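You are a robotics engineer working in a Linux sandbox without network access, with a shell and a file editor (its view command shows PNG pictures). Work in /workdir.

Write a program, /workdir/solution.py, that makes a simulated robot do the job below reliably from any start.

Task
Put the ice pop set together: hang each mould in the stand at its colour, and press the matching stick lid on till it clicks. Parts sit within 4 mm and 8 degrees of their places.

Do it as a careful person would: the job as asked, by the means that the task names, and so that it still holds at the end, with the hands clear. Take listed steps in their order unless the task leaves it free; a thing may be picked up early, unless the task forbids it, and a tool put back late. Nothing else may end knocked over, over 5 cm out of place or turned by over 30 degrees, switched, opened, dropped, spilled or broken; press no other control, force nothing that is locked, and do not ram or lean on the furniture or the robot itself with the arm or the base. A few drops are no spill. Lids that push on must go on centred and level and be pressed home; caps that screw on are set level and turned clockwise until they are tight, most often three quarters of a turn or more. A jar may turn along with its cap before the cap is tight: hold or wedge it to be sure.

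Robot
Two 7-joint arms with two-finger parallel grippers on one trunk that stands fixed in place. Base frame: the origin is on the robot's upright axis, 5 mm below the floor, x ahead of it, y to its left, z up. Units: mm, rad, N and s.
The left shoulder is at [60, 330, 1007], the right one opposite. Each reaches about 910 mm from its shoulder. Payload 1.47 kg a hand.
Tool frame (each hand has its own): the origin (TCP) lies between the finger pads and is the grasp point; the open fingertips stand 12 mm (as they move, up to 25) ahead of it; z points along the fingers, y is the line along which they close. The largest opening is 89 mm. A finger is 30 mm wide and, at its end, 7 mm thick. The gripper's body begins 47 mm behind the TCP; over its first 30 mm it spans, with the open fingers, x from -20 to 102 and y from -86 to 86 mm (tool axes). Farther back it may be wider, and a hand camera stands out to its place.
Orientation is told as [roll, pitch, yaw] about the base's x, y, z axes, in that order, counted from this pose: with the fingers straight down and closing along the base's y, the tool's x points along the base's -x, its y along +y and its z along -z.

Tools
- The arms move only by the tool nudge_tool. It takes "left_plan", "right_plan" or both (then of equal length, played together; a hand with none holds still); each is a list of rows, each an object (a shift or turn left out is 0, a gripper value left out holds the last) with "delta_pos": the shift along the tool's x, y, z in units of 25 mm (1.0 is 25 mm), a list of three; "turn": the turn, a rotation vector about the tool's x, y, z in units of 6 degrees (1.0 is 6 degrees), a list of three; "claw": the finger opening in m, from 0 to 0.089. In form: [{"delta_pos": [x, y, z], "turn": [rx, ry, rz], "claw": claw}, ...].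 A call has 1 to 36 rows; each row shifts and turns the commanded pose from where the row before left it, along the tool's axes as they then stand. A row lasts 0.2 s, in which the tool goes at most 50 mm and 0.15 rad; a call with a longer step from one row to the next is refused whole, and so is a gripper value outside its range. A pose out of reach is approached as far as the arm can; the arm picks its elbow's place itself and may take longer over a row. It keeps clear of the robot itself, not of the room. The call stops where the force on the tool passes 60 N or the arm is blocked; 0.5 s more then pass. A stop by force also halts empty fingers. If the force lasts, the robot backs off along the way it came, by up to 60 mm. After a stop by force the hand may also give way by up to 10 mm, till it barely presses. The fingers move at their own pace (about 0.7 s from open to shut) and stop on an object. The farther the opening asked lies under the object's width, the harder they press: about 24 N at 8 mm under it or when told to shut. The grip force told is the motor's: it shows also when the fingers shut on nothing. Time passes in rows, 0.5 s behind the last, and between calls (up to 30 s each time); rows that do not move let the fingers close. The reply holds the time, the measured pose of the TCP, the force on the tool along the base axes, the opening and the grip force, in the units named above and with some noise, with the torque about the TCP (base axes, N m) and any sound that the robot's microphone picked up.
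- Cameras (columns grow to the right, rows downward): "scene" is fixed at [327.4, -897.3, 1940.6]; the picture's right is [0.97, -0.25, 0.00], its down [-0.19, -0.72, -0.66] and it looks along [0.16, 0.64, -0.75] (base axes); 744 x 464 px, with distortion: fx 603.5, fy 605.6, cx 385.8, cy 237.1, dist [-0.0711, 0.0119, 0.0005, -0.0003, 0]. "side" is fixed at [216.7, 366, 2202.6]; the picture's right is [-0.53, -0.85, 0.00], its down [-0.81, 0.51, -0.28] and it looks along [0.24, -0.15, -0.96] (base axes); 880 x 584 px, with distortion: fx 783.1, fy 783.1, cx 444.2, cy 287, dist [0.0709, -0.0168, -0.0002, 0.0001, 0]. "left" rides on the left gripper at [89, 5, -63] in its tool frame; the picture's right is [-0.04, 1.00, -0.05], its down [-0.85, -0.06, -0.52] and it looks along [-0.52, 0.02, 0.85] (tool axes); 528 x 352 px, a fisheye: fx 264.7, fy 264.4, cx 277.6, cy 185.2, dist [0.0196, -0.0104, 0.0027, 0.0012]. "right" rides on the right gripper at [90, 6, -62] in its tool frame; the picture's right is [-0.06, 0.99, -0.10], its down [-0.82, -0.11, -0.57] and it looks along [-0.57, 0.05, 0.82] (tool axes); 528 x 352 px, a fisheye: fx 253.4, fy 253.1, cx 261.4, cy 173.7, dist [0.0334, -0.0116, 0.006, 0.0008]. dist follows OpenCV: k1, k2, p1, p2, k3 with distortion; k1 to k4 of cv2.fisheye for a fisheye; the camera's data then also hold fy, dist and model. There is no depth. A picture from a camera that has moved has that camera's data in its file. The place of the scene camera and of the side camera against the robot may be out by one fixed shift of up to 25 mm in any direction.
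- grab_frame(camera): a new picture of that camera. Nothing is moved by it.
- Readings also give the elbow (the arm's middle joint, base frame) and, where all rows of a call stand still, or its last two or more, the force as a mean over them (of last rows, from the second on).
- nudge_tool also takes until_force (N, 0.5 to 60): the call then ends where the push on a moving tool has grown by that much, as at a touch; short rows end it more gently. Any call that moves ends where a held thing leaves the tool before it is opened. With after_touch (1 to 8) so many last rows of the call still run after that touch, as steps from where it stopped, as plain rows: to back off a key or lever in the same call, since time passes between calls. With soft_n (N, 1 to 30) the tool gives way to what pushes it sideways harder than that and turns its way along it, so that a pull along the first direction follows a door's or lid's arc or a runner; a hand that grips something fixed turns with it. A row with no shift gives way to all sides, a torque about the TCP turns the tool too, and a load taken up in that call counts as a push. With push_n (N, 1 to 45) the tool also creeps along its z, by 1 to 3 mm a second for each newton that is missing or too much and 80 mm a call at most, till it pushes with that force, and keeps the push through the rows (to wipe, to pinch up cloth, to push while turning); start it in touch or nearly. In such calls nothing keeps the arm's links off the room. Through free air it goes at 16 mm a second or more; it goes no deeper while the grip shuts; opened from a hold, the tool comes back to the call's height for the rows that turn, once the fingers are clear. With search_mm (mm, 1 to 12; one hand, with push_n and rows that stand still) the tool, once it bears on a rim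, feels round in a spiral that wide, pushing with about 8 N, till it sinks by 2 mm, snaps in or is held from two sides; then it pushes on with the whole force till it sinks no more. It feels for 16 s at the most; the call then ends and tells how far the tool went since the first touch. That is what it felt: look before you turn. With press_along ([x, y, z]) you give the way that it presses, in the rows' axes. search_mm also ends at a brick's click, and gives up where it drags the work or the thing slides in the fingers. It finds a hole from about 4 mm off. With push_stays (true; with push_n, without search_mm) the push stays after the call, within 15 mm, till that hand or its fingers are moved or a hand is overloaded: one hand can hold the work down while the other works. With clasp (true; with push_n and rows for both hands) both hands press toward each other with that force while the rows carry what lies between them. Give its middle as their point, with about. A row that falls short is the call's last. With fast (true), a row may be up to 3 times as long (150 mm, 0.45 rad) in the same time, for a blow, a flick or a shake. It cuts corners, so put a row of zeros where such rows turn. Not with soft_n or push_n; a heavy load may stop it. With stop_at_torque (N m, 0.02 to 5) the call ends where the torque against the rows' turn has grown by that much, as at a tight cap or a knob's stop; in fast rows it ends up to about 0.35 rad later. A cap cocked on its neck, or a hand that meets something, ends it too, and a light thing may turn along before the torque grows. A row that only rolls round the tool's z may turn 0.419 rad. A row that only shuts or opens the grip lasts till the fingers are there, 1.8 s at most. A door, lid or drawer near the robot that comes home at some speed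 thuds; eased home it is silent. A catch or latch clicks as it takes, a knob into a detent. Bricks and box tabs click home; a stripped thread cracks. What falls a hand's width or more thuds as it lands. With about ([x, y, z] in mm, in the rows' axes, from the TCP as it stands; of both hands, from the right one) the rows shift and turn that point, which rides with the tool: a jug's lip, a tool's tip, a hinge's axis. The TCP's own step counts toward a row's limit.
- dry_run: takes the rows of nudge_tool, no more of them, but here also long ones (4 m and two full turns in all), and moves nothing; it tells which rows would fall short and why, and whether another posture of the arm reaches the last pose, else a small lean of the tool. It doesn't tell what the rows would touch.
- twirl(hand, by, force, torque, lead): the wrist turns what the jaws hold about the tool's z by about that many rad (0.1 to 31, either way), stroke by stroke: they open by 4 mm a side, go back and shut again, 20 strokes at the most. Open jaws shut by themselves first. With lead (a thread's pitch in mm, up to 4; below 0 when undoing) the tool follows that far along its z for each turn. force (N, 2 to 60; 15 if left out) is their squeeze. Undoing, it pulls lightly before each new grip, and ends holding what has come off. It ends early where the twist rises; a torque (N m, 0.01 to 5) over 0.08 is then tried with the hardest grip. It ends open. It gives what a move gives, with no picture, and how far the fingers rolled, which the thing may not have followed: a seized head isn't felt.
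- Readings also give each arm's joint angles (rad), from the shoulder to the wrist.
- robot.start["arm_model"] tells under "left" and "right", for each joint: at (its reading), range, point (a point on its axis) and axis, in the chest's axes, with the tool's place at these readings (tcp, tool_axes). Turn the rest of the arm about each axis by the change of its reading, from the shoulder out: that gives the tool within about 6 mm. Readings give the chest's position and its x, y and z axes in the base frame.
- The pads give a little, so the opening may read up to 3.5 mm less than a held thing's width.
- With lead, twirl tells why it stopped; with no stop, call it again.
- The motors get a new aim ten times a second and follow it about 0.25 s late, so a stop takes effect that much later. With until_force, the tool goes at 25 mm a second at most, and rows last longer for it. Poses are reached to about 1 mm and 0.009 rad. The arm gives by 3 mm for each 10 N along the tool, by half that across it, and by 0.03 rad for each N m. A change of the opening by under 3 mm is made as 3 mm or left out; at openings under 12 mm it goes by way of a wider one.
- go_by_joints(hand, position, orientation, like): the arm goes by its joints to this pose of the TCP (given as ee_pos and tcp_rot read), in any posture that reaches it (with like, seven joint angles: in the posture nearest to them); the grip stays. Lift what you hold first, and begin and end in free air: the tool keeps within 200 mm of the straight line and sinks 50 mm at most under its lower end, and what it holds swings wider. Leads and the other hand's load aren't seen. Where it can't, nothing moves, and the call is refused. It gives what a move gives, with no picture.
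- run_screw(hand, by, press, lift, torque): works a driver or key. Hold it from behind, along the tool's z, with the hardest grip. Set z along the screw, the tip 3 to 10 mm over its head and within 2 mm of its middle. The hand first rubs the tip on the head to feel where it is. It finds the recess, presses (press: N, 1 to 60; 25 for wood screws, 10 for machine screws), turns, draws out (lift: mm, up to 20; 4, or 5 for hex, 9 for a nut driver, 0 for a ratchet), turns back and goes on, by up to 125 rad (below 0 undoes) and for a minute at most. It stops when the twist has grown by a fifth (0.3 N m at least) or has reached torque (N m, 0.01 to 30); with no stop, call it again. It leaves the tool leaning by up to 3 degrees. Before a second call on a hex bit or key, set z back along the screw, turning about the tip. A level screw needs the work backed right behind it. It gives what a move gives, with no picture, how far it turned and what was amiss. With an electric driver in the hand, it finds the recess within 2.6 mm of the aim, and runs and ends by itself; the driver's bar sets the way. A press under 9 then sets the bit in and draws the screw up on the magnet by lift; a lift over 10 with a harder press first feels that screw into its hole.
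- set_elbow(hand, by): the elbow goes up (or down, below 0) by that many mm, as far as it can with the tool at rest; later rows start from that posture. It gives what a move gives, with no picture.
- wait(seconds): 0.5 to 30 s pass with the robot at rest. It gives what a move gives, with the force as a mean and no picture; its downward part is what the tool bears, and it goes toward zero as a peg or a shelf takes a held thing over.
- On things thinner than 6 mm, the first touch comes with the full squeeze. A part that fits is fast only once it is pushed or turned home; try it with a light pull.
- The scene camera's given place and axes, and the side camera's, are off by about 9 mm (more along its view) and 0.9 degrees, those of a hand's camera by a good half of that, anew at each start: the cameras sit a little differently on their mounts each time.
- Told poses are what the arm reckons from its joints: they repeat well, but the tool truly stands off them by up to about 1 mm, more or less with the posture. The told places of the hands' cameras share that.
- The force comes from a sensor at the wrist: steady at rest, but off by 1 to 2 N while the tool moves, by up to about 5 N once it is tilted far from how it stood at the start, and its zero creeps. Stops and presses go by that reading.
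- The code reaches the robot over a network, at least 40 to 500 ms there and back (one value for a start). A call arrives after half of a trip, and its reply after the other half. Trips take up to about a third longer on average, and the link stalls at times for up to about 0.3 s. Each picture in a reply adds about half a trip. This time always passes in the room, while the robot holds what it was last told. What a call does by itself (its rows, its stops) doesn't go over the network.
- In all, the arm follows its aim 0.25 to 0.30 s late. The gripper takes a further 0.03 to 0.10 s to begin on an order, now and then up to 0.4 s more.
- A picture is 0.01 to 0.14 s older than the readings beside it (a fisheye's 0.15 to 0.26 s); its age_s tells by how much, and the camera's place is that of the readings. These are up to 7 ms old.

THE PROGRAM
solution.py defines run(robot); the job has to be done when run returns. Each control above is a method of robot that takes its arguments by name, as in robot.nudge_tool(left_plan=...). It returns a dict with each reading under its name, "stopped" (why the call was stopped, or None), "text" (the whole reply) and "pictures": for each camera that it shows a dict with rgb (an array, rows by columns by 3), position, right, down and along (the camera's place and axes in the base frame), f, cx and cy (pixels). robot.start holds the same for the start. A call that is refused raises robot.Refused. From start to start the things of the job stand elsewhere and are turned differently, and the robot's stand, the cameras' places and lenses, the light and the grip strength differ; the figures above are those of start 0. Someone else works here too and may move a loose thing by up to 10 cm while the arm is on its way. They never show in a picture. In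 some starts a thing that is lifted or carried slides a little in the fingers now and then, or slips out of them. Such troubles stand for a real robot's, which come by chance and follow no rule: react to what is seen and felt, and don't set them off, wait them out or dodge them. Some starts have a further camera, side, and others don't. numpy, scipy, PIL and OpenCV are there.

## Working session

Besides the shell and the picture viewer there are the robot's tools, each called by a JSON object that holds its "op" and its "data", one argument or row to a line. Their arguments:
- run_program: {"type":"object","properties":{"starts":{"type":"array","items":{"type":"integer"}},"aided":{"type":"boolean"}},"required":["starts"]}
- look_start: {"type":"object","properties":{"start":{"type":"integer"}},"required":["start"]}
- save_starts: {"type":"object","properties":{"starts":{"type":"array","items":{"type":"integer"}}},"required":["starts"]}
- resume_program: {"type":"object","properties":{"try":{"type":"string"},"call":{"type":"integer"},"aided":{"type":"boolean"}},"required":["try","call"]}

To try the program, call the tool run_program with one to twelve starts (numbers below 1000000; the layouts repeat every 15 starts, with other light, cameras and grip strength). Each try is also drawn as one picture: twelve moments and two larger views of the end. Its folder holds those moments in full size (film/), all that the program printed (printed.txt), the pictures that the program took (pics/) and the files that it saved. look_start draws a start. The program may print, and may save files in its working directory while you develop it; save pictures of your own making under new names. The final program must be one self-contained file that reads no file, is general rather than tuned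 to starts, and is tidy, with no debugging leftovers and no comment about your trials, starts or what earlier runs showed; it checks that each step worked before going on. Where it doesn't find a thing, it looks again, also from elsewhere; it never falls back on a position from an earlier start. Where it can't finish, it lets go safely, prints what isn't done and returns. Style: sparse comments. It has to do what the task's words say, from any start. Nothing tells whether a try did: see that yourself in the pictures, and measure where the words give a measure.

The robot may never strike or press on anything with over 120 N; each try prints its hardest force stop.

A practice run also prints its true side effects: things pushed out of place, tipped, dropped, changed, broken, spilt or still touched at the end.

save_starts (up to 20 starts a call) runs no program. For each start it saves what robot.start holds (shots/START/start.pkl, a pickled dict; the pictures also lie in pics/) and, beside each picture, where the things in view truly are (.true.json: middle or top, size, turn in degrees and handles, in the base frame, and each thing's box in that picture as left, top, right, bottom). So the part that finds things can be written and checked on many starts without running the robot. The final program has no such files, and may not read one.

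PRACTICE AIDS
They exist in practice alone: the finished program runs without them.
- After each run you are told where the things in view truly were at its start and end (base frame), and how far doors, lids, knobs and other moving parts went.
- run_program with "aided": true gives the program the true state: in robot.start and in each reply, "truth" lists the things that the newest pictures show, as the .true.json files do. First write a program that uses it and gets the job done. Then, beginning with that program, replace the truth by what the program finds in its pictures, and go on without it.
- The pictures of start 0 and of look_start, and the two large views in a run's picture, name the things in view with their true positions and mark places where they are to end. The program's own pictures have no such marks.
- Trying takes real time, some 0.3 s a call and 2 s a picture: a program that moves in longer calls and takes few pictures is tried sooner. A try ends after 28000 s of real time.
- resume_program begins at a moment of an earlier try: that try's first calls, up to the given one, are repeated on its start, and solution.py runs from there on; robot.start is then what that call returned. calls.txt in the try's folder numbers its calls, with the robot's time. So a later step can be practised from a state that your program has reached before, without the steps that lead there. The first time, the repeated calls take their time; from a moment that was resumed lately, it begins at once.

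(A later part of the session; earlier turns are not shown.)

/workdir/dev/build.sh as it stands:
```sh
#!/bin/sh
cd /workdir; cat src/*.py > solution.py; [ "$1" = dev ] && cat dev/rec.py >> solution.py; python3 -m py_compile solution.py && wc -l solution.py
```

```bash
cd /workdir && cat src/80_job.py
```

```text
# ---------------------------------------------------------------- the job

WORKSPACE = (380, -720, 710), (1050, 750, 880)
# for the left hand, mirrored for the right: camera place, point looked at, bearing of the camera side
SURVEY = (((560, 330, 1230), (600, 300), 0), ((450, 60, 1200), (680, 180), -135), ((730, 50, 1190), (780, 150), -70),
          ((830, 330, 1220), (800, 300), 0), ((710, 600, 1190), (760, 420), 60), ((460, 620, 1200), (680, 400), 110))
ATTEMPTS, HARDEST_PRESS = 6, 50


class Job:
    def __init__(self, robot):
        self.sight = Sight()
        self.rig = Rig(robot, self.sight)
        self.planner = Planner(self.sight, self.rig.arms)
        self.parts, self.placed = self.sight.parts, self.sight.placed
        self.setbacks = dict.fromkeys(self.parts, 0)

    # -------- moving through free air

    def way_to(self, hand, target, opening=None):
        rig = self.rig
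        load = rig.loads[hand].part if hand in rig.loads else None
        spheres = rig.spheres(hand, max(opening or 0, rig.opening(hand)))
        return self.planner.path(hand, rig.tool(hand), target, spheres, load, rig.body(OTHER[hand]))

    def unwind(self, hand, pose):
        """Takes the arm into its usual posture, high above a pose."""
        high = self.planner.raised(hand, pose, 1170)
        legs = self.way_to(hand, high)
        if not self.rig.can_follow(hand, *legs):
            legs = [[self.planner.raised(hand, self.rig.tool(hand), 1170)]]
        self.rig.follow(hand, *legs)
        if min(self.rig.tool(hand)[2, 3], high[2, 3]) > 1020:
            self.rig.swing_to(hand, high)

    def travel(self, hand, target, opening=None, onward=()):
        """Goes to a pose, in a posture from which the onward poses can be reached too."""
        rig = self.rig
        for spot in (rig.tool(hand), target, None):
            legs = self.way_to(hand, target, opening)
            if rig.can_follow(hand, *legs, [target, *onward]):
                if rig.follow(hand, *legs, opening=opening):
                    break
                if np.all(gap(rig.tool(hand), target) < np.array([8, 0.05])):
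                    return
            elif spot is not None:
                with suppress(Stuck):
                    self.unwind(hand, spot)
        raise Stuck(f"the {hand} hand cannot get to where it is needed")

    def park(self, hand):
        pose = frame(leaning(0.6 * SIDE[hand], 0), (420, 570 * SIDE[hand], 1140))
        if gap(self.rig.tool(hand), pose)[0] > 40:
            self.travel(hand, pose)

    def make_room(self, hand):
        if OTHER[hand] not in self.rig.loads:
            self.park(OTHER[hand])

    # -------- looking

    def picture(self, hand):
        """A view in which the hand's own load counts as part of the hand."""
        view = self.rig.view(hand)
        if hand in self.rig.loads:
            view.open &= ~ndimage.maximum_filter(self.sight.covered([self.rig.loads[hand].part], view), 15)
        return view

    def sweep(self):
        views = []
        for hand in HANDS:
            mount, mirror = self.rig.mounts[hand], np.array([1, SIDE[hand], 1])
            self.park(OTHER[hand])
            for eye, aim, side in SURVEY:
                axes = leaning(np.radians(side) * SIDE[hand], 0)
                axes = swing(axes @ mount[:3, 2], unit((np.r_[aim, 745] - eye) * mirror)) @ axes
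                with suppress(Stuck):
                    self.travel(hand, frame(axes, eye * mirror - axes @ mount[:3, 3]), None if hand in self.rig.loads else 89)
                views.append(self.picture(hand))
        return views

    def aim(self, hand, thing, centre, distance, taken, aside=0):
        rig = self.rig
        opening = None if hand in rig.loads else 60
        self.travel(hand, self.planner.viewpoint(hand, rig.mounts[hand], rig.spheres(hand, opening), rig.body(OTHER[hand]),
                                                 thing, centre, distance, taken, aside), opening)

    def look(self, hand, thing, centre, distance, asides, views=()):
        """Adds pictures of a place to the views, each from another side."""
        views = list(views)
        self.make_room(hand)
        for aside in asides:
            with suppress(Stuck):
                self.aim(hand, thing, centre, distance, [view.eye for view in views], aside)
            views.append(self.picture(hand))
        return views

    def nearest_hand(self, point):
        return min(self.rig.loads or HANDS, key=lambda hand: norm(point - self.rig.arms[hand].shoulder))

    def survey(self):
        sight, rig = self.sight, self.rig
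        for hand in HANDS:
            rig.follow(hand, [shifted(rig.tool(hand), (1160 - rig.tool(hand)[2, 3]) * UP)])
        for hand in sorted(HANDS, key=lambda hand: -SIDE[hand] * rig.tool(hand)[1, 3]):
            rig.swing_to(hand, frame(leaning(0.3 * SIDE[hand], 0), (440, 450 * SIDE[hand], 1160)))
        for _ in range(3):
            views = self.sweep()
            stand = sight.find(sight.stand, views, WORKSPACE)
            if stand.match > 0.4:
                break
        else:
            raise Trouble("the stand is nowhere to be seen")
        sight.accept(sight.stand, stand, views)
        sight.table = stand.pose[2, 3]
        for things in ([sight.rest, *sight.moulds.values()], [sight.rest, *self.parts]):
            sight.adjust(sight.others(), views, (8, 6, 4, 3, 2), calibrate=True)
            sight.find_all([thing for thing in things if thing.match < SURE + 0.1], views, WORKSPACE)
        self.planner.prepare(views)
        for hand in reversed(HANDS):
            shoulder = rig.arms[hand].shoulder
            thing = min(sight.others(), key=lambda t: max(norm(sight.middle(t) - shoulder), 850) - 100 * t.match - 90 * (t is sight.stand))
            views += self.look(hand, thing, sight.middle(thing), 230, (0.6, -0.6, 0))
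        sight.adjust(sight.others(), views, (5, 4, 3, 2, 2), calibrate=True)

    def locate(self, thing, again=True):
        """Looks for a thing where it was last seen, then round about there, then all over the table."""
        sight, fit = self.sight, thing.at(None)
        if thing.pose is not None:
            centre = sight.middle(thing)
            hand = self.nearest_hand(centre)
            views = self.look(hand, thing, centre, 190 + thing.shape.radius / 2, (0, 0))
            fits = [thing.at(thing.pose)] + ([thing.at(sight.goal(thing))] if thing in self.parts else [])
            sight.adjust(fits, views, (7, 4, 3, 2))
            fit = max(fits, key=sight.credit)
            if fit.match < SURE:
                views = self.look(hand, thing, centre, 260, (0,), views)
                sight.refresh(views, thing)
                sight.adjust([fit], views, (4, 3, 2))
                fit = max(fit, sight.find(thing, views, sight.around(centre, 150)), key=sight.credit)
            if sight.credit(fit) > LIKELY:
                sight.accept(thing, fit, views)
                sight.refresh(views, thing)
                if not again or norm(sight.middle(thing) - centre) < 60:
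                    return
            elif again:
                views = self.look(hand, thing, centre, 420, (0, 0, 0, 0))
                sight.refresh(views, thing)
                fit = sight.find(thing, views, sight.around(centre, 300))
        if again and sight.credit(fit) < LIKELY:
            views = self.sweep()
            sight.refresh(views, thing)
            fit = max(fit, sight.find(thing, views, WORKSPACE), key=sight.credit)
        if not again or fit.pose is None:
            raise Trouble(f"the {thing} is nowhere to be seen")
        sight.accept(thing, fit, views)
        self.locate(thing, again=False)

    def inspect(self, hand, views):
        """Finds out whether and how the load has slid in the fingers; tells whether it could be made out."""
        sight, load, tool = self.sight, self.rig.loads[hand], self.rig.tool(hand)

        def fitted(pose, spans, slack):
            fit = load.part.at(pose)
            sight.adjust([fit], views, spans, slack=(tool, slack))
            return fit

        def freely(pose):
            return fitted(pose, (8, 6, 4, 3, 2, 1.5), [5, 1, 5, 0.015 * len(views), 0.12, 0.015 * len(views)])

        best = kept = fitted(tool @ load.pose, (2, 1.5), [0.6, 0.5, 0.6, 0.008, 0.012, 0.008])
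        if kept.share < 0.85 or not load.sure:
            fits = [freely(kept.pose)]
            if max(kept.share, fits[0].share) < SURE:
                slides, pads = grid(range(-24, 25, 8), np.linspace(-0.8, 0.8, 9), range(-24, 25, 8)), frame(origin=15 * UP)
                slid = tool @ pads @ frame(rot(slides * EY), slides * [1, 0, 1]) @ inverse(pads) @ load.pose
                blobs = {view: sight.blob(load.part, view, sight.middle(kept)) for view in views}
                for twist in (0, 0.3, -0.3)[:2 * len(views) - 1]:
                    poses = slid @ frame(rot(twist * UP))
                    misfit = sight.misfit(poses, [(load.part.shape.marks, load.part.colour)], views, blobs)
                    fits += [freely(pose) for pose in poses[np.argsort(misfit + norm(slides * [1, 40, 1]) / 60)[:4]]]
            fit = max(fits, key=lambda fit: fit.match - 0.2 * gap(fit.pose, kept.pose)[1])
            margin = 0.12 if load.sure or len(views) == 1 else 0
            if min(fit.share - kept.share, fit.match - kept.match) > margin and fit.share > LIKELY:
                best, load.sure = fit, False
        load.pose, load.part.pose = inverse(tool) @ best.pose, best.pose
        load.sure |= len(views) > 1 and best.match > LIKELY
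        return best.share > 0.35

    def seated(self, part, views):
        fit = part.at(self.sight.goal(part))
        self.sight.adjust([fit], views, (5, 3, 2), slack=(frame(), [1, 1, 3, 0.03, 0.03, 0.05]))
        return fit.share > 0.45 and np.all(gap(fit.pose, self.sight.goal(part)) < np.array([5, 0.14]))

    def both_views(self):
        return [self.rig.view(hand) for hand in HANDS]

    # -------- handling parts

    def grasp(self, hand, part, grip, turn):
        """Takes a part from where it lies or from the other hand; tells whether it was still there."""
        rig = self.rig
        giver = OTHER[hand] if OTHER[hand] in rig.loads else None
        self.make_room(hand)
        tool = part.pose @ turn @ grip.pose
        self.travel(hand, backed(tool, STANDOFF), grip.opening, [tool, shifted(tool, 50 * UP)])
        if giver:
            if not self.inspect(giver, self.both_views()):
                raise Trouble(f"the {part} cannot be made out in the {giver} hand")
        elif not self.sight.confirm(part, [rig.view(hand)], LIKELY):
            return False
        tool = part.pose @ turn @ grip.pose
        rig.follow(hand, [backed(tool, STANDOFF - 8)])
        rig.follow(hand, [tool], pace=0.12, until_force=6)
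        if gap(rig.tool(hand), tool)[0] > 5:
            rig.follow(hand, [backed(tool, STANDOFF)], pace=0.5)
            raise Trouble(f"the fingers met something on their way to the {part}")
        rig.jaws(hand, 0)
        if not -4.5 < rig.opening(hand) - grip.width < 3.5:
            self.let_go(hand, max(grip.opening, rig.opening(hand) + 8))
            raise Trouble(f"the fingers did not close on the {part} as they should")
        part.base = None
        if giver:
            del rig.loads[giver]
        rig.loads[hand] = Load(part, inverse(rig.tool(hand)) @ part.pose @ turn, abs(turn[0, 1]) < 0.1,
                               rig.opening(hand), grip.final)
        if giver:
            self.let_go(giver)
            self.park(giver)
        else:
            self.lift(hand)
        self.inspect(hand, [rig.view(hand)])
        return True

    def lift(self, hand):
        rig = self.rig
        part = rig.loads[hand].part
        part.pose = rig.tool(hand) @ rig.loads[hand].pose
        way = self.planner.way_out(hand, part, rig.tool(hand))
        if rig.follow(hand, way, pace=0.3, until_force=9) and rig.follow(hand, way[1:], pace=0.3, until_force=9):
            self.let_go(hand)
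            raise Trouble(f"the {part} is caught on something")

    def let_go(self, hand, opening=None):
        rig = self.rig
        rig.loads.pop(hand, None)
        rig.jaws(hand, opening or rig.opening(hand) + PLAY - 3)
        rig.follow(hand, [shifted(backed(rig.tool(hand), 52), 12 * UP)], pace=0.4)

    def carry(self, hand, pose, above=0):
        tool = pose @ inverse(self.rig.loads[hand].pose)
        self.travel(hand, shifted(tool, above * UP), onward=[tool])

    def steer(self, hand, pose, **options):
        return self.rig.follow(hand, [pose @ inverse(self.rig.loads[hand].pose)], **options)

    def set_down(self, hand, pose):
        self.make_room(hand)
        self.carry(hand, pose, 35)
        self.inspect(hand, [self.rig.view(hand)])
        if not self.steer(hand, shifted(pose, 15 * UP), pace=0.3, until_force=5):
            self.steer(hand, shifted(pose, -4 * UP), pace=0.05, until_force=3)
        self.let_go(hand)

    def set_down_anywhere(self, hand):
        """Puts a load on the table as nearly as the grip allows in a pose in which it stays put."""
        load, planner = self.rig.loads[hand], self.planner
        poses = planner.lay_bys(load.part)
        for tilt, roll in ((0, 0), (0, 90), (31 if load.part.kind == "lid" else 85, 0), (85, 90)):
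            turned = poses @ frame(rot(np.radians(tilt) * EY) @ rot(np.radians(roll) * UP))
            lowest = apply(turned[0], load.part.shape.skin * self.sight.scale)[:, 2].min()
            turned = shifted(turned, (self.sight.table - lowest) * UP)
            costs = planner.rate(hand, load.part, turned, [load.grip])[..., 0]
            if costs.min() < 12:
                spot, way = np.unravel_index(costs.argmin(), costs.shape)
                return self.set_down(hand, either_way(turned[spot])[way])
        spot = poses[norm(poses[:, :3, 3] - self.rig.arms[hand].shoulder).argmin(), :3, 3]
        self.carry(hand, frame(load.part.pose[:3, :3], spot + 130 * UP))
        self.steer(hand, shifted(load.part.pose, -150 * UP), pace=0.12, until_force=4)
        return self.let_go(hand)

    def best_goal(self, hand):
        """The place of the load, turned the way that suits the grip on it."""
        load = self.rig.loads[hand]
        goals = np.array(either_way(self.sight.goal(load.part)))
        costs = self.planner.rate(hand, load.part, shifted(goals[:1], 4 * UP), [load.grip]).ravel()
        if costs.min() > 22:
            raise Trouble(f"the {load.part} cannot go into its place the way it sits in the fingers")
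        return goals[np.argmin(costs + [2 * gap(goal, load.part.pose)[1] for goal in goals])]

    def line_up(self, hand, height):
        """Holds the load level and centred at a height over its place; gives that place, or None if it is far off."""
        sight, part = self.sight, self.rig.loads[hand].part
        for _ in range(4):
            views = self.both_views()
            if not self.inspect(hand, views):
                return None
            if not sight.confirm(sight.stand, views, 0.62):
                sight.refresh(views, part)
                if height > 40 and not sight.confirm(sight.stand, views, 0.62):
                    self.locate(sight.stand)
                return None
            goal = self.best_goal(hand)
            off = gap(part.pose, shifted(goal, height * UP))
            if off[0] > height / 2 or off[1] > height / 100:
                return None
            self.steer(hand, shifted(goal, height * UP), pace=0.4)
            if off[0] < 5 and off[1] < 0.08:
                return goal
        return None

    def put_in_place(self, hand, goal):
        rig, sight, part = self.rig, self.sight, self.rig.loads[hand].part
        hover = sight.scale * (COLLAR if part.kind == "mould" else STICK) + 28
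        for _ in range(4):
            self.carry(hand, goal, hover)
            with suppress(Stuck):
                self.aim(OTHER[hand], part, sight.middle(part), 220, [(rig.tool(hand) @ rig.mounts[hand])[:3, 3]])
            place = self.line_up(hand, hover)
            if place is not None and (self.hang if part.kind == "mould" else self.press_on)(hand, place):
                self.let_go(hand)
                part.pose = place
                if part.kind == "mould" and not self.seated(part, self.both_views()):
                    break
                self.placed.add(part)
                return
            rise = goal[2, 3] + hover - part.pose[2, 3]
            if rise > 25:
                self.steer(hand, shifted(part.pose, rise * UP), pace=0.3)
            goal, rig.loads[hand].sure = self.best_goal(hand), False
            self.make_room(hand)
        raise Trouble(f"the {part} did not go into its place")

    def hang(self, hand, place):
        part = self.rig.loads[hand].part
        if not self.steer(hand, shifted(place, 8 * UP), pace=0.12, until_force=4):
            self.steer(hand, shifted(place, -3 * UP), pace=0.04, until_force=3)
        return part.pose[2, 3] - place[2, 3] < 25

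    def press_on(self, hand, place):
        part = self.rig.loads[hand].part
        if self.steer(hand, shifted(place, 19 * UP), pace=0.12, until_force=4):
            return False
        place = self.line_up(hand, 18)
        if place is None:
            return False
        if self.push_home(hand, place):
            return True
        # without a click, the lid is on only if it lifts its mould
        self.steer(hand, shifted(part.pose, 25 * UP), pace=0.2)
        views, mould = self.both_views(), self.sight.moulds[part.colour]
        stays, comes = (sum(self.sight.agreement(mould.at(shifted(mould.pose, rise * UP)), view) for view in views)
                        for rise in (0, 25))
        if comes > stays + 0.3:
            self.push_home(hand, place)
        return comes > stays + 0.3

    def push_home(self, hand, place):
        """Presses a lid down, giving way to side forces, and eases off again; tells whether it clicked."""
        rig = self.rig
        part, clicks, unloaded = rig.loads[hand].part, rig.clicks, rig.force(hand)
        self.steer(hand, shifted(place, -4 * UP), pace=0.04, until_force=3)
        axes, pushed, extra = rig.tool(hand)[:3, :3], np.zeros(3), 1
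        while pushed[2] > -70 and extra >= 0:
            force = rig.force(hand) - unloaded
            if force[2] > HARDEST_PRESS or (force[2] > 12 and part.pose[2, 3] - place[2, 3] > 7 and rig.clicks == clicks):
                break
            step = np.r_[np.clip(0.2 * force[:2], -1.2, 1.2), -2.0]
            pushed += step
            if rig.play(hand, [frame(origin=step @ axes)]):
                pushed[:] = 0
                break
            extra -= rig.clicks > clicks
        eased = min(max((rig.force(hand) - unloaded)[2], 0) / 1.2, -pushed[2]) / max(-pushed[2], 1)
        for _ in range(5):
            if (rig.force(hand) - unloaded)[2] > 6:
                rig.play(hand, [frame(origin=-0.25 * eased * pushed @ axes)])
        return rig.clicks > clicks

    def move(self, part, aside=False):
        """Takes a part to its place, or out of the way, changing grip as often as needed."""
        for _ in range(5):
            hold = [item for hand, load in self.rig.loads.items() for item in (hand, load.grip)]
            if not hold:
                self.locate(part)
                if part.kind == "mould" and norm(self.sight.middle(part) - self.sight.middle(part.at(self.sight.goal(part)))) < 3.5 and part.pose[2, 2] > 0.99:
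                    self.placed.add(part)
                    return
            goals = self.planner.lay_bys(part) if aside else self.sight.goal(part)[None]
            cost, legs = self.planner.route(part, goals, self.setbacks[part], *hold)
            if cost > 40 + 30 * self.setbacks[part] * (not hold):
                raise Trouble(f"no hand can get at the {part} and take it to its place")
            for hand, grip, turn, pose, place in legs:
                if hand not in self.rig.loads and not self.grasp(hand, part, grip, turn):
                    break
                {"air": self.carry, "table": self.set_down, "goal": self.put_in_place}[place](hand, pose)
            else:
                if aside or part in self.placed:
                    return
        raise Trouble(f"the {part} does not get any nearer to its place")

    # -------- the order of work

    def next_part(self):
        waiting = [part for part in self.parts if part not in self.placed and self.setbacks[part] < ATTEMPTS]
        waiting = ([part for part in waiting if part.kind == "mould"]
                   or [part for part in waiting if self.sight.moulds[part.colour] in self.placed])

        def rank(part):
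            if part.pose is None:
                return np.inf
            reach = min(norm(self.sight.goal(part)[:3, 3] - arm.shoulder) for arm in self.rig.arms.values())
            access = min(self.planner.rate(hand, part, part.pose[None], self.planner.grips[part.kind]).min() for hand in HANDS)
            above = self.planner.clearance(self.sight.place(part, part.shape.skin) + 14 * UP, part).min()
            covered = part.pose[2, 2] < 0.9 and above < 1
            return 300 * (self.setbacks[part] // 2 + covered) + 25 * min(access, 30) - reach

        return min(waiting, key=rank, default=None)

    def clear_place(self, part):
        """Makes sure that the place of a part is ready for it, and moves any loose part that lies there."""
        sight = self.sight
        if self.setbacks[part] > 1 and self.placed:
            self.review()
            if part.kind == "lid" and sight.moulds[part.colour] not in self.placed:
                raise Trouble(f"the {part} has no mould to go on")
        if part.kind == "mould":
            way_in = sight.place(part.at(self.sight.goal(part)), part.shape.skin) + np.array([0, 70])[:, None, None] * UP
            for other in sight.others(part):
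                if other in self.parts and other not in self.placed and sight.distance(other, way_in).min() < 0:
                    self.move(other, aside=True)

    def review(self):
        """Looks at the stand and takes any part that does not sit in its place off the list of those done."""
        sight = self.sight
        self.locate(sight.stand)
        centre = sight.middle(sight.stand) + 50 * UP
        views = self.look(self.nearest_hand(centre), sight.stand, centre, 260, (0, 0, 0))
        if not sight.confirm(sight.stand, views, LIKELY):
            raise Trouble("the stand has moved")
        for mould, lid in zip(sight.moulds.values(), sight.lids.values()):
            top = lid if lid in self.placed else mould
            if top in self.placed and not self.seated(top, views):
                print(f"The {top} does not sit in its place.")
                self.placed.discard(top)
                self.setbacks[top] += ATTEMPTS if top is lid else 1

    def free_hands(self):
        for _ in range(3):
            for hand in list(self.rig.loads):
                with suppress(Trouble):
                    self.set_down_anywhere(hand)

    def work(self):
        self.survey()
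        for _ in range(len(self.parts) * ATTEMPTS):
            held = [load.part for load in self.rig.loads.values()]
            part = held[0] if held else self.next_part()
            try:
                if part:
                    if not held:
                        self.clear_place(part)
                    self.move(part)
                else:
                    self.review()
                    if not self.next_part():
                        return
            except Trouble as trouble:
                print(f"Setback: {trouble}.")
                if part:
                    self.setbacks[part] += 1
                if held:
                    self.free_hands()

    def finish(self):
        self.free_hands()
        for hand in sorted(HANDS, key=lambda hand: self.rig.tool(hand)[2, 3]):
            with suppress(Trouble):
                self.park(hand)
        left_over = [str(part) for part in self.parts if part not in self.placed]
        print(f"Not done: {', '.join(left_over)}." if left_over else "All moulds hang in the stand with their lids on.")


def run(robot):
    job = Job(robot)
    try:
        job.work()
    except Trouble as trouble:
        print(f"Cannot go on: {trouble}.")
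    finally:
        job.finish()
```

```bash
cd /workdir && dev/build.sh dev && cat dev/rec.py && cat dev/g.sh
```

```text
1918 solution.py


# ======== dev recorder
import pickle, time, traceback
np.set_printoptions(precision=1, suppress=True, linewidth=200)
def _gname(g): return ('R' if abs(g.pose[2,1])>.5 else 'F' if abs(g.pose[0,1])>.5 else 'E' if g.final else 'T' if g.width>40 else 'S')+str(int(round(g.lean*np.sign(g.pose[2,0]+1e-6))))
def _tname(t): return {'stand':'mould stand','rest':'wooden lid rest','mould':t.colour+' ice pop mould','lid':t.colour+' stick lid'}[t.kind]
_print = print
def run(robot):
    global print
    job = Job(robot); rig, S = job.rig, job.sight; pics = []; T = {}; n = [0]; out = open('log.txt', 'w'); moves = []
    def say(*a): _print(f"[{n[0]} p{len(pics)} t{rig.state['clock']:.0f}]", *a, file=out, flush=True)
    def print(*a): say('>>>', *a); _print(*a)
    def terr(t):
        if t.pose is None or _tname(t) not in T: return ''
        g=T[_tname(t)]; R=t.pose[:3,:3]; tilt=np.degrees(np.arccos(np.clip(R[2,2],-1,1)))
        yaw=np.degrees(np.arctan2(R[1,0],R[0,0])) if tilt<30 else np.degrees(np.arctan2(-R[0,1],R[1,1]))
        return 'err' + str(np.r_[S.middle(t)-g['centre'],(yaw-g['yaw']+90)%180-90,tilt-g['tilt']])
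    def where(t): return 'None' if t.pose is None else f"{S.middle(t)} tilt {np.degrees(np.arccos(np.clip(t.pose[2,2],-1,1))):.0f} m{t.match:.2f}"
    def rel(a, b): d = inverse(a) @ b; return np.r_[d[:3, 3], np.degrees(rotvec(d[:3, :3]))]
    def wrap(obj, name, after, before=None):
        f = getattr(obj, name)
        def g(*a, **k):
            b = before(*a, **k) if before else None
            r = f(*a, **k); after(r, b, *a, **k); return r
        setattr(obj, name, g)
    view0 = rig.view
    def view(hand):
        r = robot.grab_frame(camera=hand); n[0] += 1
        for t in r.get('truth', []): T[t['name']] = t
        p = dict(r['pictures'][hand]); p['rgb'] = cv2.imencode('.png', p['rgb'])[1]
        pics.append(dict(pic=p, hand=hand, tool=rig.tool(hand), opening=rig.opening(hand), truth=dict(T), call=n[0], cal=(dict(S.offsets), S.scale, S.table),
                         things=[(t.pose, t.order, t.base) for t in S.things], by=traceback.extract_stack()[-2].name, other=rig.body(OTHER[hand]),
                         placed=[str(t) for t in S.placed], loads={h: (str(l.part), l.pose, l.sure, l.width) for h, l in rig.loads.items()}, joints=rig.joints(hand)))
        return view0(hand, r)
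    rig.view = view
    def count(*a, **k): n[0] += 1
    def called(r, b, control, **k):
        if r and 'as much as was asked' not in r: say('STOP', r[:160])
        if 'heard' in rig.state: say('heard', rig.state.pop('heard'))
        if not any('plan' in x for x in k): say('swing', k['hand'])
        moves.append((n[0], {h: (rig.tool(h), rig.joints(h), rig.force(h), rig.opening(h)) for h in HANDS}))
    wrap(rig, 'call', called, count)
    wrap(rig, 'can_follow', lambda r, b, h, *a: r or say('cannot follow', h, rig.joints(h)), count)
    last = {}
    wrap(S, 'adjust', lambda r, b, things, *a, **k: last.update({str(t): t for t in things}))
    def surveyed(r, b):
        say('survey scale', round(S.scale * 247, 1), 'table', round(S.table, 1), T.get('mould stand', {}).get('foot_top_z'), *[np.r_[o[:3,3],np.degrees(rotvec(o[:3,:3]))] for o in S.offsets.values()])
        for t in S.things: say('    ', t, where(t), terr(t))
    wrap(job, 'survey', surveyed)
    wrap(job, 'locate', lambda r, b, t, **k: say('locate', t, where(t), terr(t)))
    wrap(S, 'find', lambda r, b, t, *a: job.planner.clutter and say('FIND', t, where(r), terr(r)))
    wrap(S, 'confirm', lambda r, b, t, *a: say('confirm', t, r, round(last[str(t)].share, 2), rel(b, t.pose), terr(t)), lambda t, *a: t.pose)
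    wrap(job, 'inspect', lambda r, b, h, v: say('inspect', len(v), r, 'SLID' * bool(np.any(gap(b[0], rig.loads[h].pose) > np.array([2.5, .05]))), [(round(float(S.agreement(rig.loads[h].part, x)), 2), int(norm(x.eye - S.middle(rig.loads[h].part)))) for x in v], rel(b[0], rig.loads[h].pose), terr(rig.loads[h].part)), lambda h, v: (rig.loads[h].pose,))
    wrap(job, 'seated', lambda r, b, t, v: say('seated', t, r, round(last[str(t)].share, 2), rel(S.goal(t), last[str(t)].pose)))
    wrap(job.planner, 'route', lambda r, b, t, *a: say('ROUTE', t, round(r[0], 1), [(l[0], _gname(l[1]), l[4]) for l in r[1]]))
    def pathed(r, b, hand, tool, target, sp, load, other):
        ps = np.concatenate(r); m = job.planner.margins(apply(ps, sp[:, :3]), sp[:, 3], load, 45)
        if m.min() < 8: say('tight path', hand, m.min(1), m[0, [0, -1]])
    wrap(job.planner, 'path', pathed)
    wrap(rig, 'jaws', lambda r, b, h, o: o or say('closed', rig.opening(h), rig.force(h)))
    wrap(job, 'hang', lambda r, b, h, p: say('hang', r, rel(p, rig.loads[h].part.pose), rig.force(h)))
    trace = []
    wrap(rig, 'play', lambda r, b, h, *a, **k: trace.append((rig.tool(h)[:3, 3], rig.force(h), rig.clicks)))
    def pressed(r, b, h, p):
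        dz = rig.loads[h].part.pose[2, 3] - p[2, 3] - rig.tool(h)[2, 3]
        say('press', r, ' '.join(f"{x[2]+dz:.1f}:{f[2]:.0f}/{norm(f[:2]):.0f}{'*' * (c > trace[0][2])}" for x, f, c in trace[::2 if r else 1]))
    wrap(job, 'push_home', pressed, lambda *a: trace.clear())
    try:
        job.work()
    except Trouble as trouble:
        print(f"Cannot go on: {trouble}.")
    except Exception:
        print(traceback.format_exc())
    finally:
        pickle.dump(dict(pics=pics, moves=moves, start={k: v for k, v in robot.start.items() if k != 'pictures'}), open('log.pkl', 'wb'))
        job.finish(); say('cpu', round(time.process_time()))
#!/bin/sh
# usage: g.sh run before  -> context before each setback
grep -B${2:-8} -A${3:-0} '>>> [^A]' /workdir/runs/$1*/log.txt | cut -c1-${4:-200}
```

{"op": "run_program", "data": {
  "starts": [107,108,109,110],
  "aided": true
}}

```text
start 107: the program ran to its end; ended at 703 s after 454 calls; force stops 0; side effects: none; picture: runs/010_start107/film.png
truly, at the start (base frame, mm): mould stand middle [687.0, 62.0, 781.0], turned 172.0 degrees; orange ice pop mould middle [789.0, 322.0, 786.0], turned 79.0 degrees; purple ice pop mould middle [866.0, 184.0, 786.0], turned -118.0 degrees; green ice pop mould middle [637.0, 198.0, 786.0], turned 78.0 degrees; pink ice pop mould middle [712.0, 265.0, 786.0], turned -71.0 degrees; orange stick lid middle [545.0, -324.0, 810.0], turned 95.0 degrees; purple stick lid middle [607.0, -63.0, 758.0], turned -134.0 degrees; green stick lid middle [558.0, -211.0, 810.0], turned 109.0 degrees; pink stick lid middle [551.0, -267.0, 810.0], turned -97.0 degrees; wooden lid rest middle [554.0, -239.0, 776.0], turned -97.0 degrees; lid middle [733.0, 490.0, 852.0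], turned 80.0 degrees
truly, at the end (base frame, mm): mould stand middle [686.0, 63.0, 781.0], turned 173.0 degrees; orange ice pop mould middle [770.0, 53.0, 795.0], turned -7.0 degrees; purple ice pop mould middle [714.0, 60.0, 795.0], turned 172.0 degrees; green ice pop mould middle [657.0, 66.0, 795.0], turned -7.0 degrees; pink ice pop mould middle [601.0, 73.0, 795.0], turned 173.0 degrees; orange stick lid middle [770.0, 53.0, 832.0], turned 173.0 degrees; purple stick lid middle [714.0, 60.0, 832.0], turned 173.0 degrees; green stick lid middle [657.0, 66.0, 832.0], turned 172.0 degrees; pink stick lid middle [601.0, 73.0, 832.0], turned -7.0 degrees; lid middle [733.0, 490.0, 852.0], turned 80.0 degrees
All moulds hang in the stand with their lids on.

start 108: the program ran to its end; ended at 1039 s after 508 calls; force stops 0; side effects: none; picture: runs/010_start108/film.png
truly, at the start (base frame, mm): mould stand middle [663.0, 276.0, 782.0], turned -166.0 degrees; orange ice pop mould middle [485.0, 292.0, 787.0], turned 35.0 degrees; purple ice pop mould middle [666.0, 405.0, 787.0], turned -137.0 degrees; green ice pop mould middle [532.0, 533.0, 787.0], turned -5.0 degrees; pink ice pop mould middle [482.0, 449.0, 787.0], turned -98.0 degrees; orange stick lid middle [713.0, -140.0, 760.0], turned -69.0 degrees; purple stick lid middle [675.0, 76.0, 760.0], turned 24.0 degrees; green stick lid middle [739.0, -140.0, 768.0], turned -175.0 degrees; pink stick lid middle [655.0, -54.0, 760.0], turned -116.0 degrees; wooden lid rest middle [799.0, -35.0, 777.0], turned -62.0 degrees; plastic beaker middle [716.0, 559.0, 799.0], turned 35.0 degrees
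truly, at the end (base frame, mm): mould stand middle [665.0, 272.0, 782.0], turned -166.0 degrees; orange ice pop mould middle [741.0, 292.0, 795.0], turned -166.0 degrees; purple ice pop mould middle [690.0, 278.0, 795.0], turned -166.0 degrees; green ice pop mould middle [639.0, 265.0, 795.0], turned 14.0 degrees; pink ice pop mould middle [588.0, 253.0, 795.0], turned -166.0 degrees; orange stick lid middle [741.0, 292.0, 829.0], turned -166.0 degrees; purple stick lid middle [690.0, 278.0, 829.0], turned 13.0 degrees; green stick lid middle [639.0, 265.0, 829.0], turned 14.0 degrees; pink stick lid middle [588.0, 253.0, 829.0], turned -165.0 degrees
Setback: the green mould slipped out of the left hand.
Setback: the green mould slipped out of the left hand.
Setback: the pink mould slipped out of the left hand.
Setback: the green mould cannot go into its place the way it sits in the fingers.
All moulds hang in the stand with their lids on.

start 109: the program ran to its end; ended at 782 s after 449 calls; force stops 0; side effects: none; picture: runs/010_start109/film.png
truly, at the start (base frame, mm): mould stand middle [701.0, 184.0, 779.0], turned -10.0 degrees; orange ice pop mould middle [847.0, 350.0, 784.0], turned -147.0 degrees; purple ice pop mould middle [603.0, 449.0, 784.0], turned -23.0 degrees; green ice pop mould middle [760.0, 351.0, 784.0], turned 48.0 degrees; pink ice pop mould middle [563.0, 309.0, 784.0], turned 138.0 degrees; orange stick lid middle [607.0, -58.0, 757.0], turned 154.0 degrees; purple stick lid middle [681.0, 112.0, 763.0], turned 155.0 degrees; green stick lid middle [791.0, -115.0, 763.0], turned -12.0 degrees; pink stick lid middle [683.0, -36.0, 807.0], turned 76.0 degrees; wooden lid rest middle [688.0, -63.0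, 774.0], turned -81.0 degrees
truly, at the end (base frame, mm): mould stand middle [702.0, 184.0, 779.0], turned -10.0 degrees; orange ice pop mould middle [622.0, 198.0, 792.0], turned 170.0 degrees; purple ice pop mould middle [675.0, 188.0, 792.0], turned 170.0 degrees; green ice pop mould middle [729.0, 179.0, 792.0], turned -10.0 degrees; pink ice pop mould middle [783.0, 169.0, 792.0], turned 171.0 degrees; orange stick lid middle [622.0, 198.0, 828.0], turned 170.0 degrees; purple stick lid middle [675.0, 188.0, 828.0], turned 170.0 degrees; green stick lid middle [729.0, 179.0, 828.0], turned 170.0 degrees; pink stick lid middle [783.0, 169.0, 828.0], turned 170.0 degrees
All moulds hang in the stand with their lids on.

start 110: the program ran to its end; ended at 753 s after 439 calls; force stops 0; side effects: none; picture: runs/010_start110/film.png
truly, at the start (base frame, mm): mould stand middle [737.0, -192.0, 787.0], turned 130.0 degrees; orange ice pop mould middle [732.0, 117.0, 793.0], turned -100.0 degrees; purple ice pop mould middle [803.0, 313.0, 793.0], turned 22.0 degrees; green ice pop mould middle [590.0, 96.0, 793.0], turned -39.0 degrees; pink ice pop mould middle [674.0, 260.0, 793.0], turned -64.0 degrees; orange stick lid middle [519.0, -307.0, 816.0], turned -103.0 degrees; purple stick lid middle [546.0, -133.0, 764.0], turned -39.0 degrees; green stick lid middle [501.0, -360.0, 816.0], turned -107.0 degrees; pink stick lid middle [538.0, -255.0, 816.0], turned -115.0 degrees; wooden lid rest middle [529.0, -281.0, 782.0], turned -109.0 degrees; peach tin middle [662.0, -361.0, 807.0], turned 126.0 degrees
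truly, at the end (base frame, mm): mould stand middle [735.0, -194.0, 787.0], turned 130.0 degrees; orange ice pop mould middle [788.0, -258.0, 801.0], turned 132.0 degrees; purple ice pop mould middle [752.0, -215.0, 801.0], turned -49.0 degrees; green ice pop mould middle [716.0, -172.0, 801.0], turned -50.0 degrees; pink ice pop mould middle [681.0, -130.0, 801.0], turned -50.0 degrees; orange stick lid middle [788.0, -258.0, 837.0], turned -50.0 degrees; purple stick lid middle [752.0, -215.0, 837.0], turned 130.0 degrees; green stick lid middle [716.0, -172.0, 837.0], turned -50.0 degrees; pink stick lid middle [681.0, -130.0, 837.0], turned -50.0 degrees
All moulds hang in the stand with their lids on.
```

```bash
cd /workdir && dev/g.sh 010_start108 10 6 220
```

```text
[107 p30 t232] inspect 1 True  [(0.82, 137)] [ 0.1  0.2 -0.2 -0.   0.2  0.2] err[-0.1  1.1  1.7  0.2 -0.8]
[113 p32 t243] inspect 2 True  [(0.53, 137), (0.81, 284)] [-0.1  0.3  0.   0.1  0.2  0.2] err[ 0.3  1.   1.4  0.3 -0.6]
[113 p32 t243] confirm stand True 0.95 [ 0.3  0.7  0.  -0.  -0.  -0.3] err[ 0.7 -0.5  1.7 -0.1  0. ]
[116 p32 t253] hang True [ 0.3  0.4  0.2 -0.1 -0.1 -0. ] [-0.1  0.2  0.1]
[120 p34 t257] seated purple mould True 0.73 [ 0.5  0.4 -0.7  0.1 -0.1  0.2]
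[128 p36 t275] locate green mould [531.8 533.2 788.7] tilt 0 m0.90 err[-0.2  0.2  1.7 -0.5  0. ]
[128 p36 t275] ROUTE green mould 0.6 [('left', 'F-20', 'goal')]
[131 p37 t279] confirm green mould True 0.98 [ 0.5  0.5 -0.   0.  -0.   0.4] err[ 0.3  0.6  1.7 -0.1  0. ]
[134 p37 t286] closed 25.2 [-0.5  0.2  0.1]
[136 p38 t289] inspect 1 True  [(0.82, 131)] [-0.1 -0.   0.  -0.   0.3  0.2] err[-0.2  0.6  1.5  0.1 -0.7]
[138 p38 t293] >>> Setback: the green mould slipped out of the left hand.
[140 p38 t297] heard thud
[147 p41 t309] FIND green mould [672.2 359.3 761.7] tilt 84 m0.90 err[ 0.2  0.3  1.7 -0.3 -0.1]
[153 p43 t321] locate green mould [672.6 359.2 762.6] tilt 83 m0.88 err[ 0.6  0.2  2.6 -0.2 -0.5]
[153 p43 t321] locate green mould [672.6 359.2 762.6] tilt 83 m0.88 err[ 0.6  0.2  2.6 -0.2 -0.5]
[153 p43 t321] ROUTE green mould 24.7 [('left', 'T105', 'air'), ('right', 'E40', 'goal')]
[156 p44 t328] confirm green mould True 0.92 [ 0.1 -0.1 -0.6 -0.3  0.1 -0. ] err[ 0.   0.3  2.6 -0.5 -0.6]
[159 p44 t335] closed 45.6 [-1.4  0.9  3.8]
[160 p44 t337] >>> Setback: the green mould slipped out of the left hand.
[160 p44 t337] tight path left [-4.  17.7 76.2] [-4.  80.8]
[166 p46 t346] FIND green mould [630.9 299.6 825.6] tilt 97 m0.14 err[-47.1 -64.4  65.6 -59.7  12.7]
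[166 p46 t346] locate pink mould [482.5 449.7 788.9] tilt 0 m0.92 err[0.5 0.7 1.9 0.1 0. ]
[166 p46 t346] ROUTE pink mould 0.6 [('left', 'F-20', 'goal')]
[169 p47 t351] confirm pink mould True 0.98 [ 0.5  0.2 -0.1  0.   0.  -0.2] err[ 0.7  0.1  1.8 -0.1  0. ]
[172 p47 t358] closed 24.9 [-0.2  0.3 -0.5]
[174 p48 t361] inspect 1 True  [(0.85, 131)] [ 0.2 -0.1  0.1 -0.  -0.   0. ] err[ 0.6 -0.4  1.5 -0.1  0. ]
[180 p50 t373] inspect 2 True SLID [(0.85, 135), (0.77, 375)] [-0.1  1.6 -7.   1.1 -0.1 -0.1] err[-0.4  0.6  2.3  0.6  0.2]
[180 p50 t373] confirm stand True 0.88 [ 0.4  2.4 -0.   0.   0.   0.2] err[-0.2  0.1  1.6  0.1  0. ]
[183 p52 t376] inspect 2 True  [(0.85, 135), (0.79, 372)] [-0.1  0.  -0.1 -0.1  0.   0. ] err[-0.4 -0.   2.2  0.3  0. ]
[183 p52 t376] confirm stand True 0.9 [-0.   0.3  0.   0.  -0.   0. ] err[-0.1 -0.2  1.7  0.1  0. ]
[185 p52 t383] >>> Setback: the pink mould slipped out of the left hand.
[193 p54 t400] FIND green mould [678.9 363.5 763.3] tilt 104 m0.64 err[ 0.9 -0.5  3.3 -1.9 19.7]
[193 p54 t400] locate stand [663.9 273.  783.6] tilt 0 m0.85 err[-0.1  0.   1.6  0.1  0. ]
[202 p57 t419] confirm stand True 0.85 [-0.1  0.3 -0.1 -0.   0.  -0. ] err[ 0.1 -0.2  1.6  0.1  0. ]
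[202 p57 t419] seated orange mould True 0.92 [ 0.1 -0.6  0.5 -0.1 -0.2  0.5]
[202 p57 t419] seated purple mould True 0.88 [ 0.3 -0.1  0.3  0.2 -0.  -0.5]
[211 p60 t436] FIND green mould [654.4 308.9 795.3] tilt 86 m0.19 err[-23.6 -55.1  35.3 -84.    1.5]
--
[220 p63 t458] locate green mould [678.7 363.8 761.6] tilt 85 m0.90 err[ 0.7 -0.2  1.6 -0.2  1.1]
[220 p63 t458] ROUTE green mould 12.9 [('left', 'T105', 'air'), ('right', 'E-40', 'goal')]
[223 p64 t465] confirm green mould True 0.91 [-0.  -0.2 -0.5 -0.6 -0.1  0.1] err[0.3 0.2 1.6 0.4 1. ]
[226 p64 t472] closed 47.3 [-0.1  0.6 -0.6]
[228 p65 t477] inspect 1 True  [(0.82, 111)] [-1.2 -1.3  0.2 -1.2  1.3 -0.8] err[ 0.1  0.9  1.   6.1 -0.3]
[234 p67 t488] inspect 2 True  [(0.71, 109), (0.55, 167)] [ 0.7  0.6  0.4 -0.2  1.1 -0.4] err[-0.1  1.5  2.1 16.8 -1.3]
[237 p67 t495] closed 47.9 [ 0.9 -0.3  0.4]
[242 p68 t504] inspect 1 True  [(0.81, 120)] [ 0.1 -0.2  0.1 -0.  -0.   0.1] err[ 0.3  1.3  2.2 16.7 -1.3]
[249 p70 t521] inspect 2 True SLID [(0.78, 280), (0.74, 114)] [-4.9  1.7  0.3  1.7 -2.5 15.4] err[ 0.3 -0.7  1.5  0.2  0.2]
[249 p70 t521] confirm stand True 0.98 [-0.2 -0.2  0.   0.  -0.  -0. ] err[0.2 1.  1.6 0.1 0. ]
[249 p70 t521] >>> Setback: the green mould cannot go into its place the way it sits in the fingers.
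[249 p70 t521] ROUTE green mould 9.1 [('right', 'E-38', 'table')]
[255 p71 t539] inspect 1 True  [(0.81, 114)] [ 0.  -0.3  0.2 -0.3  0.1  0.1] err[ 0.4  0.9  1.6  0.4 -0.5]
[267 p73 t563] locate green mould [559.1 119.4 788.7] tilt 0 m0.88 err[ 0.1  1.4  1.7 -0.7  0. ]
[267 p73 t563] ROUTE green mould 0.8 [('left', 'F10', 'goal')]
[270 p74 t568] confirm green mould True 0.93 [-1.   0.6  0.  -0.  -0.   1. ] err[0.4 0.3 1.7 0.4 0. ]
[273 p74 t575] closed 24.9 [-0.1  0.7 -0.4]
```

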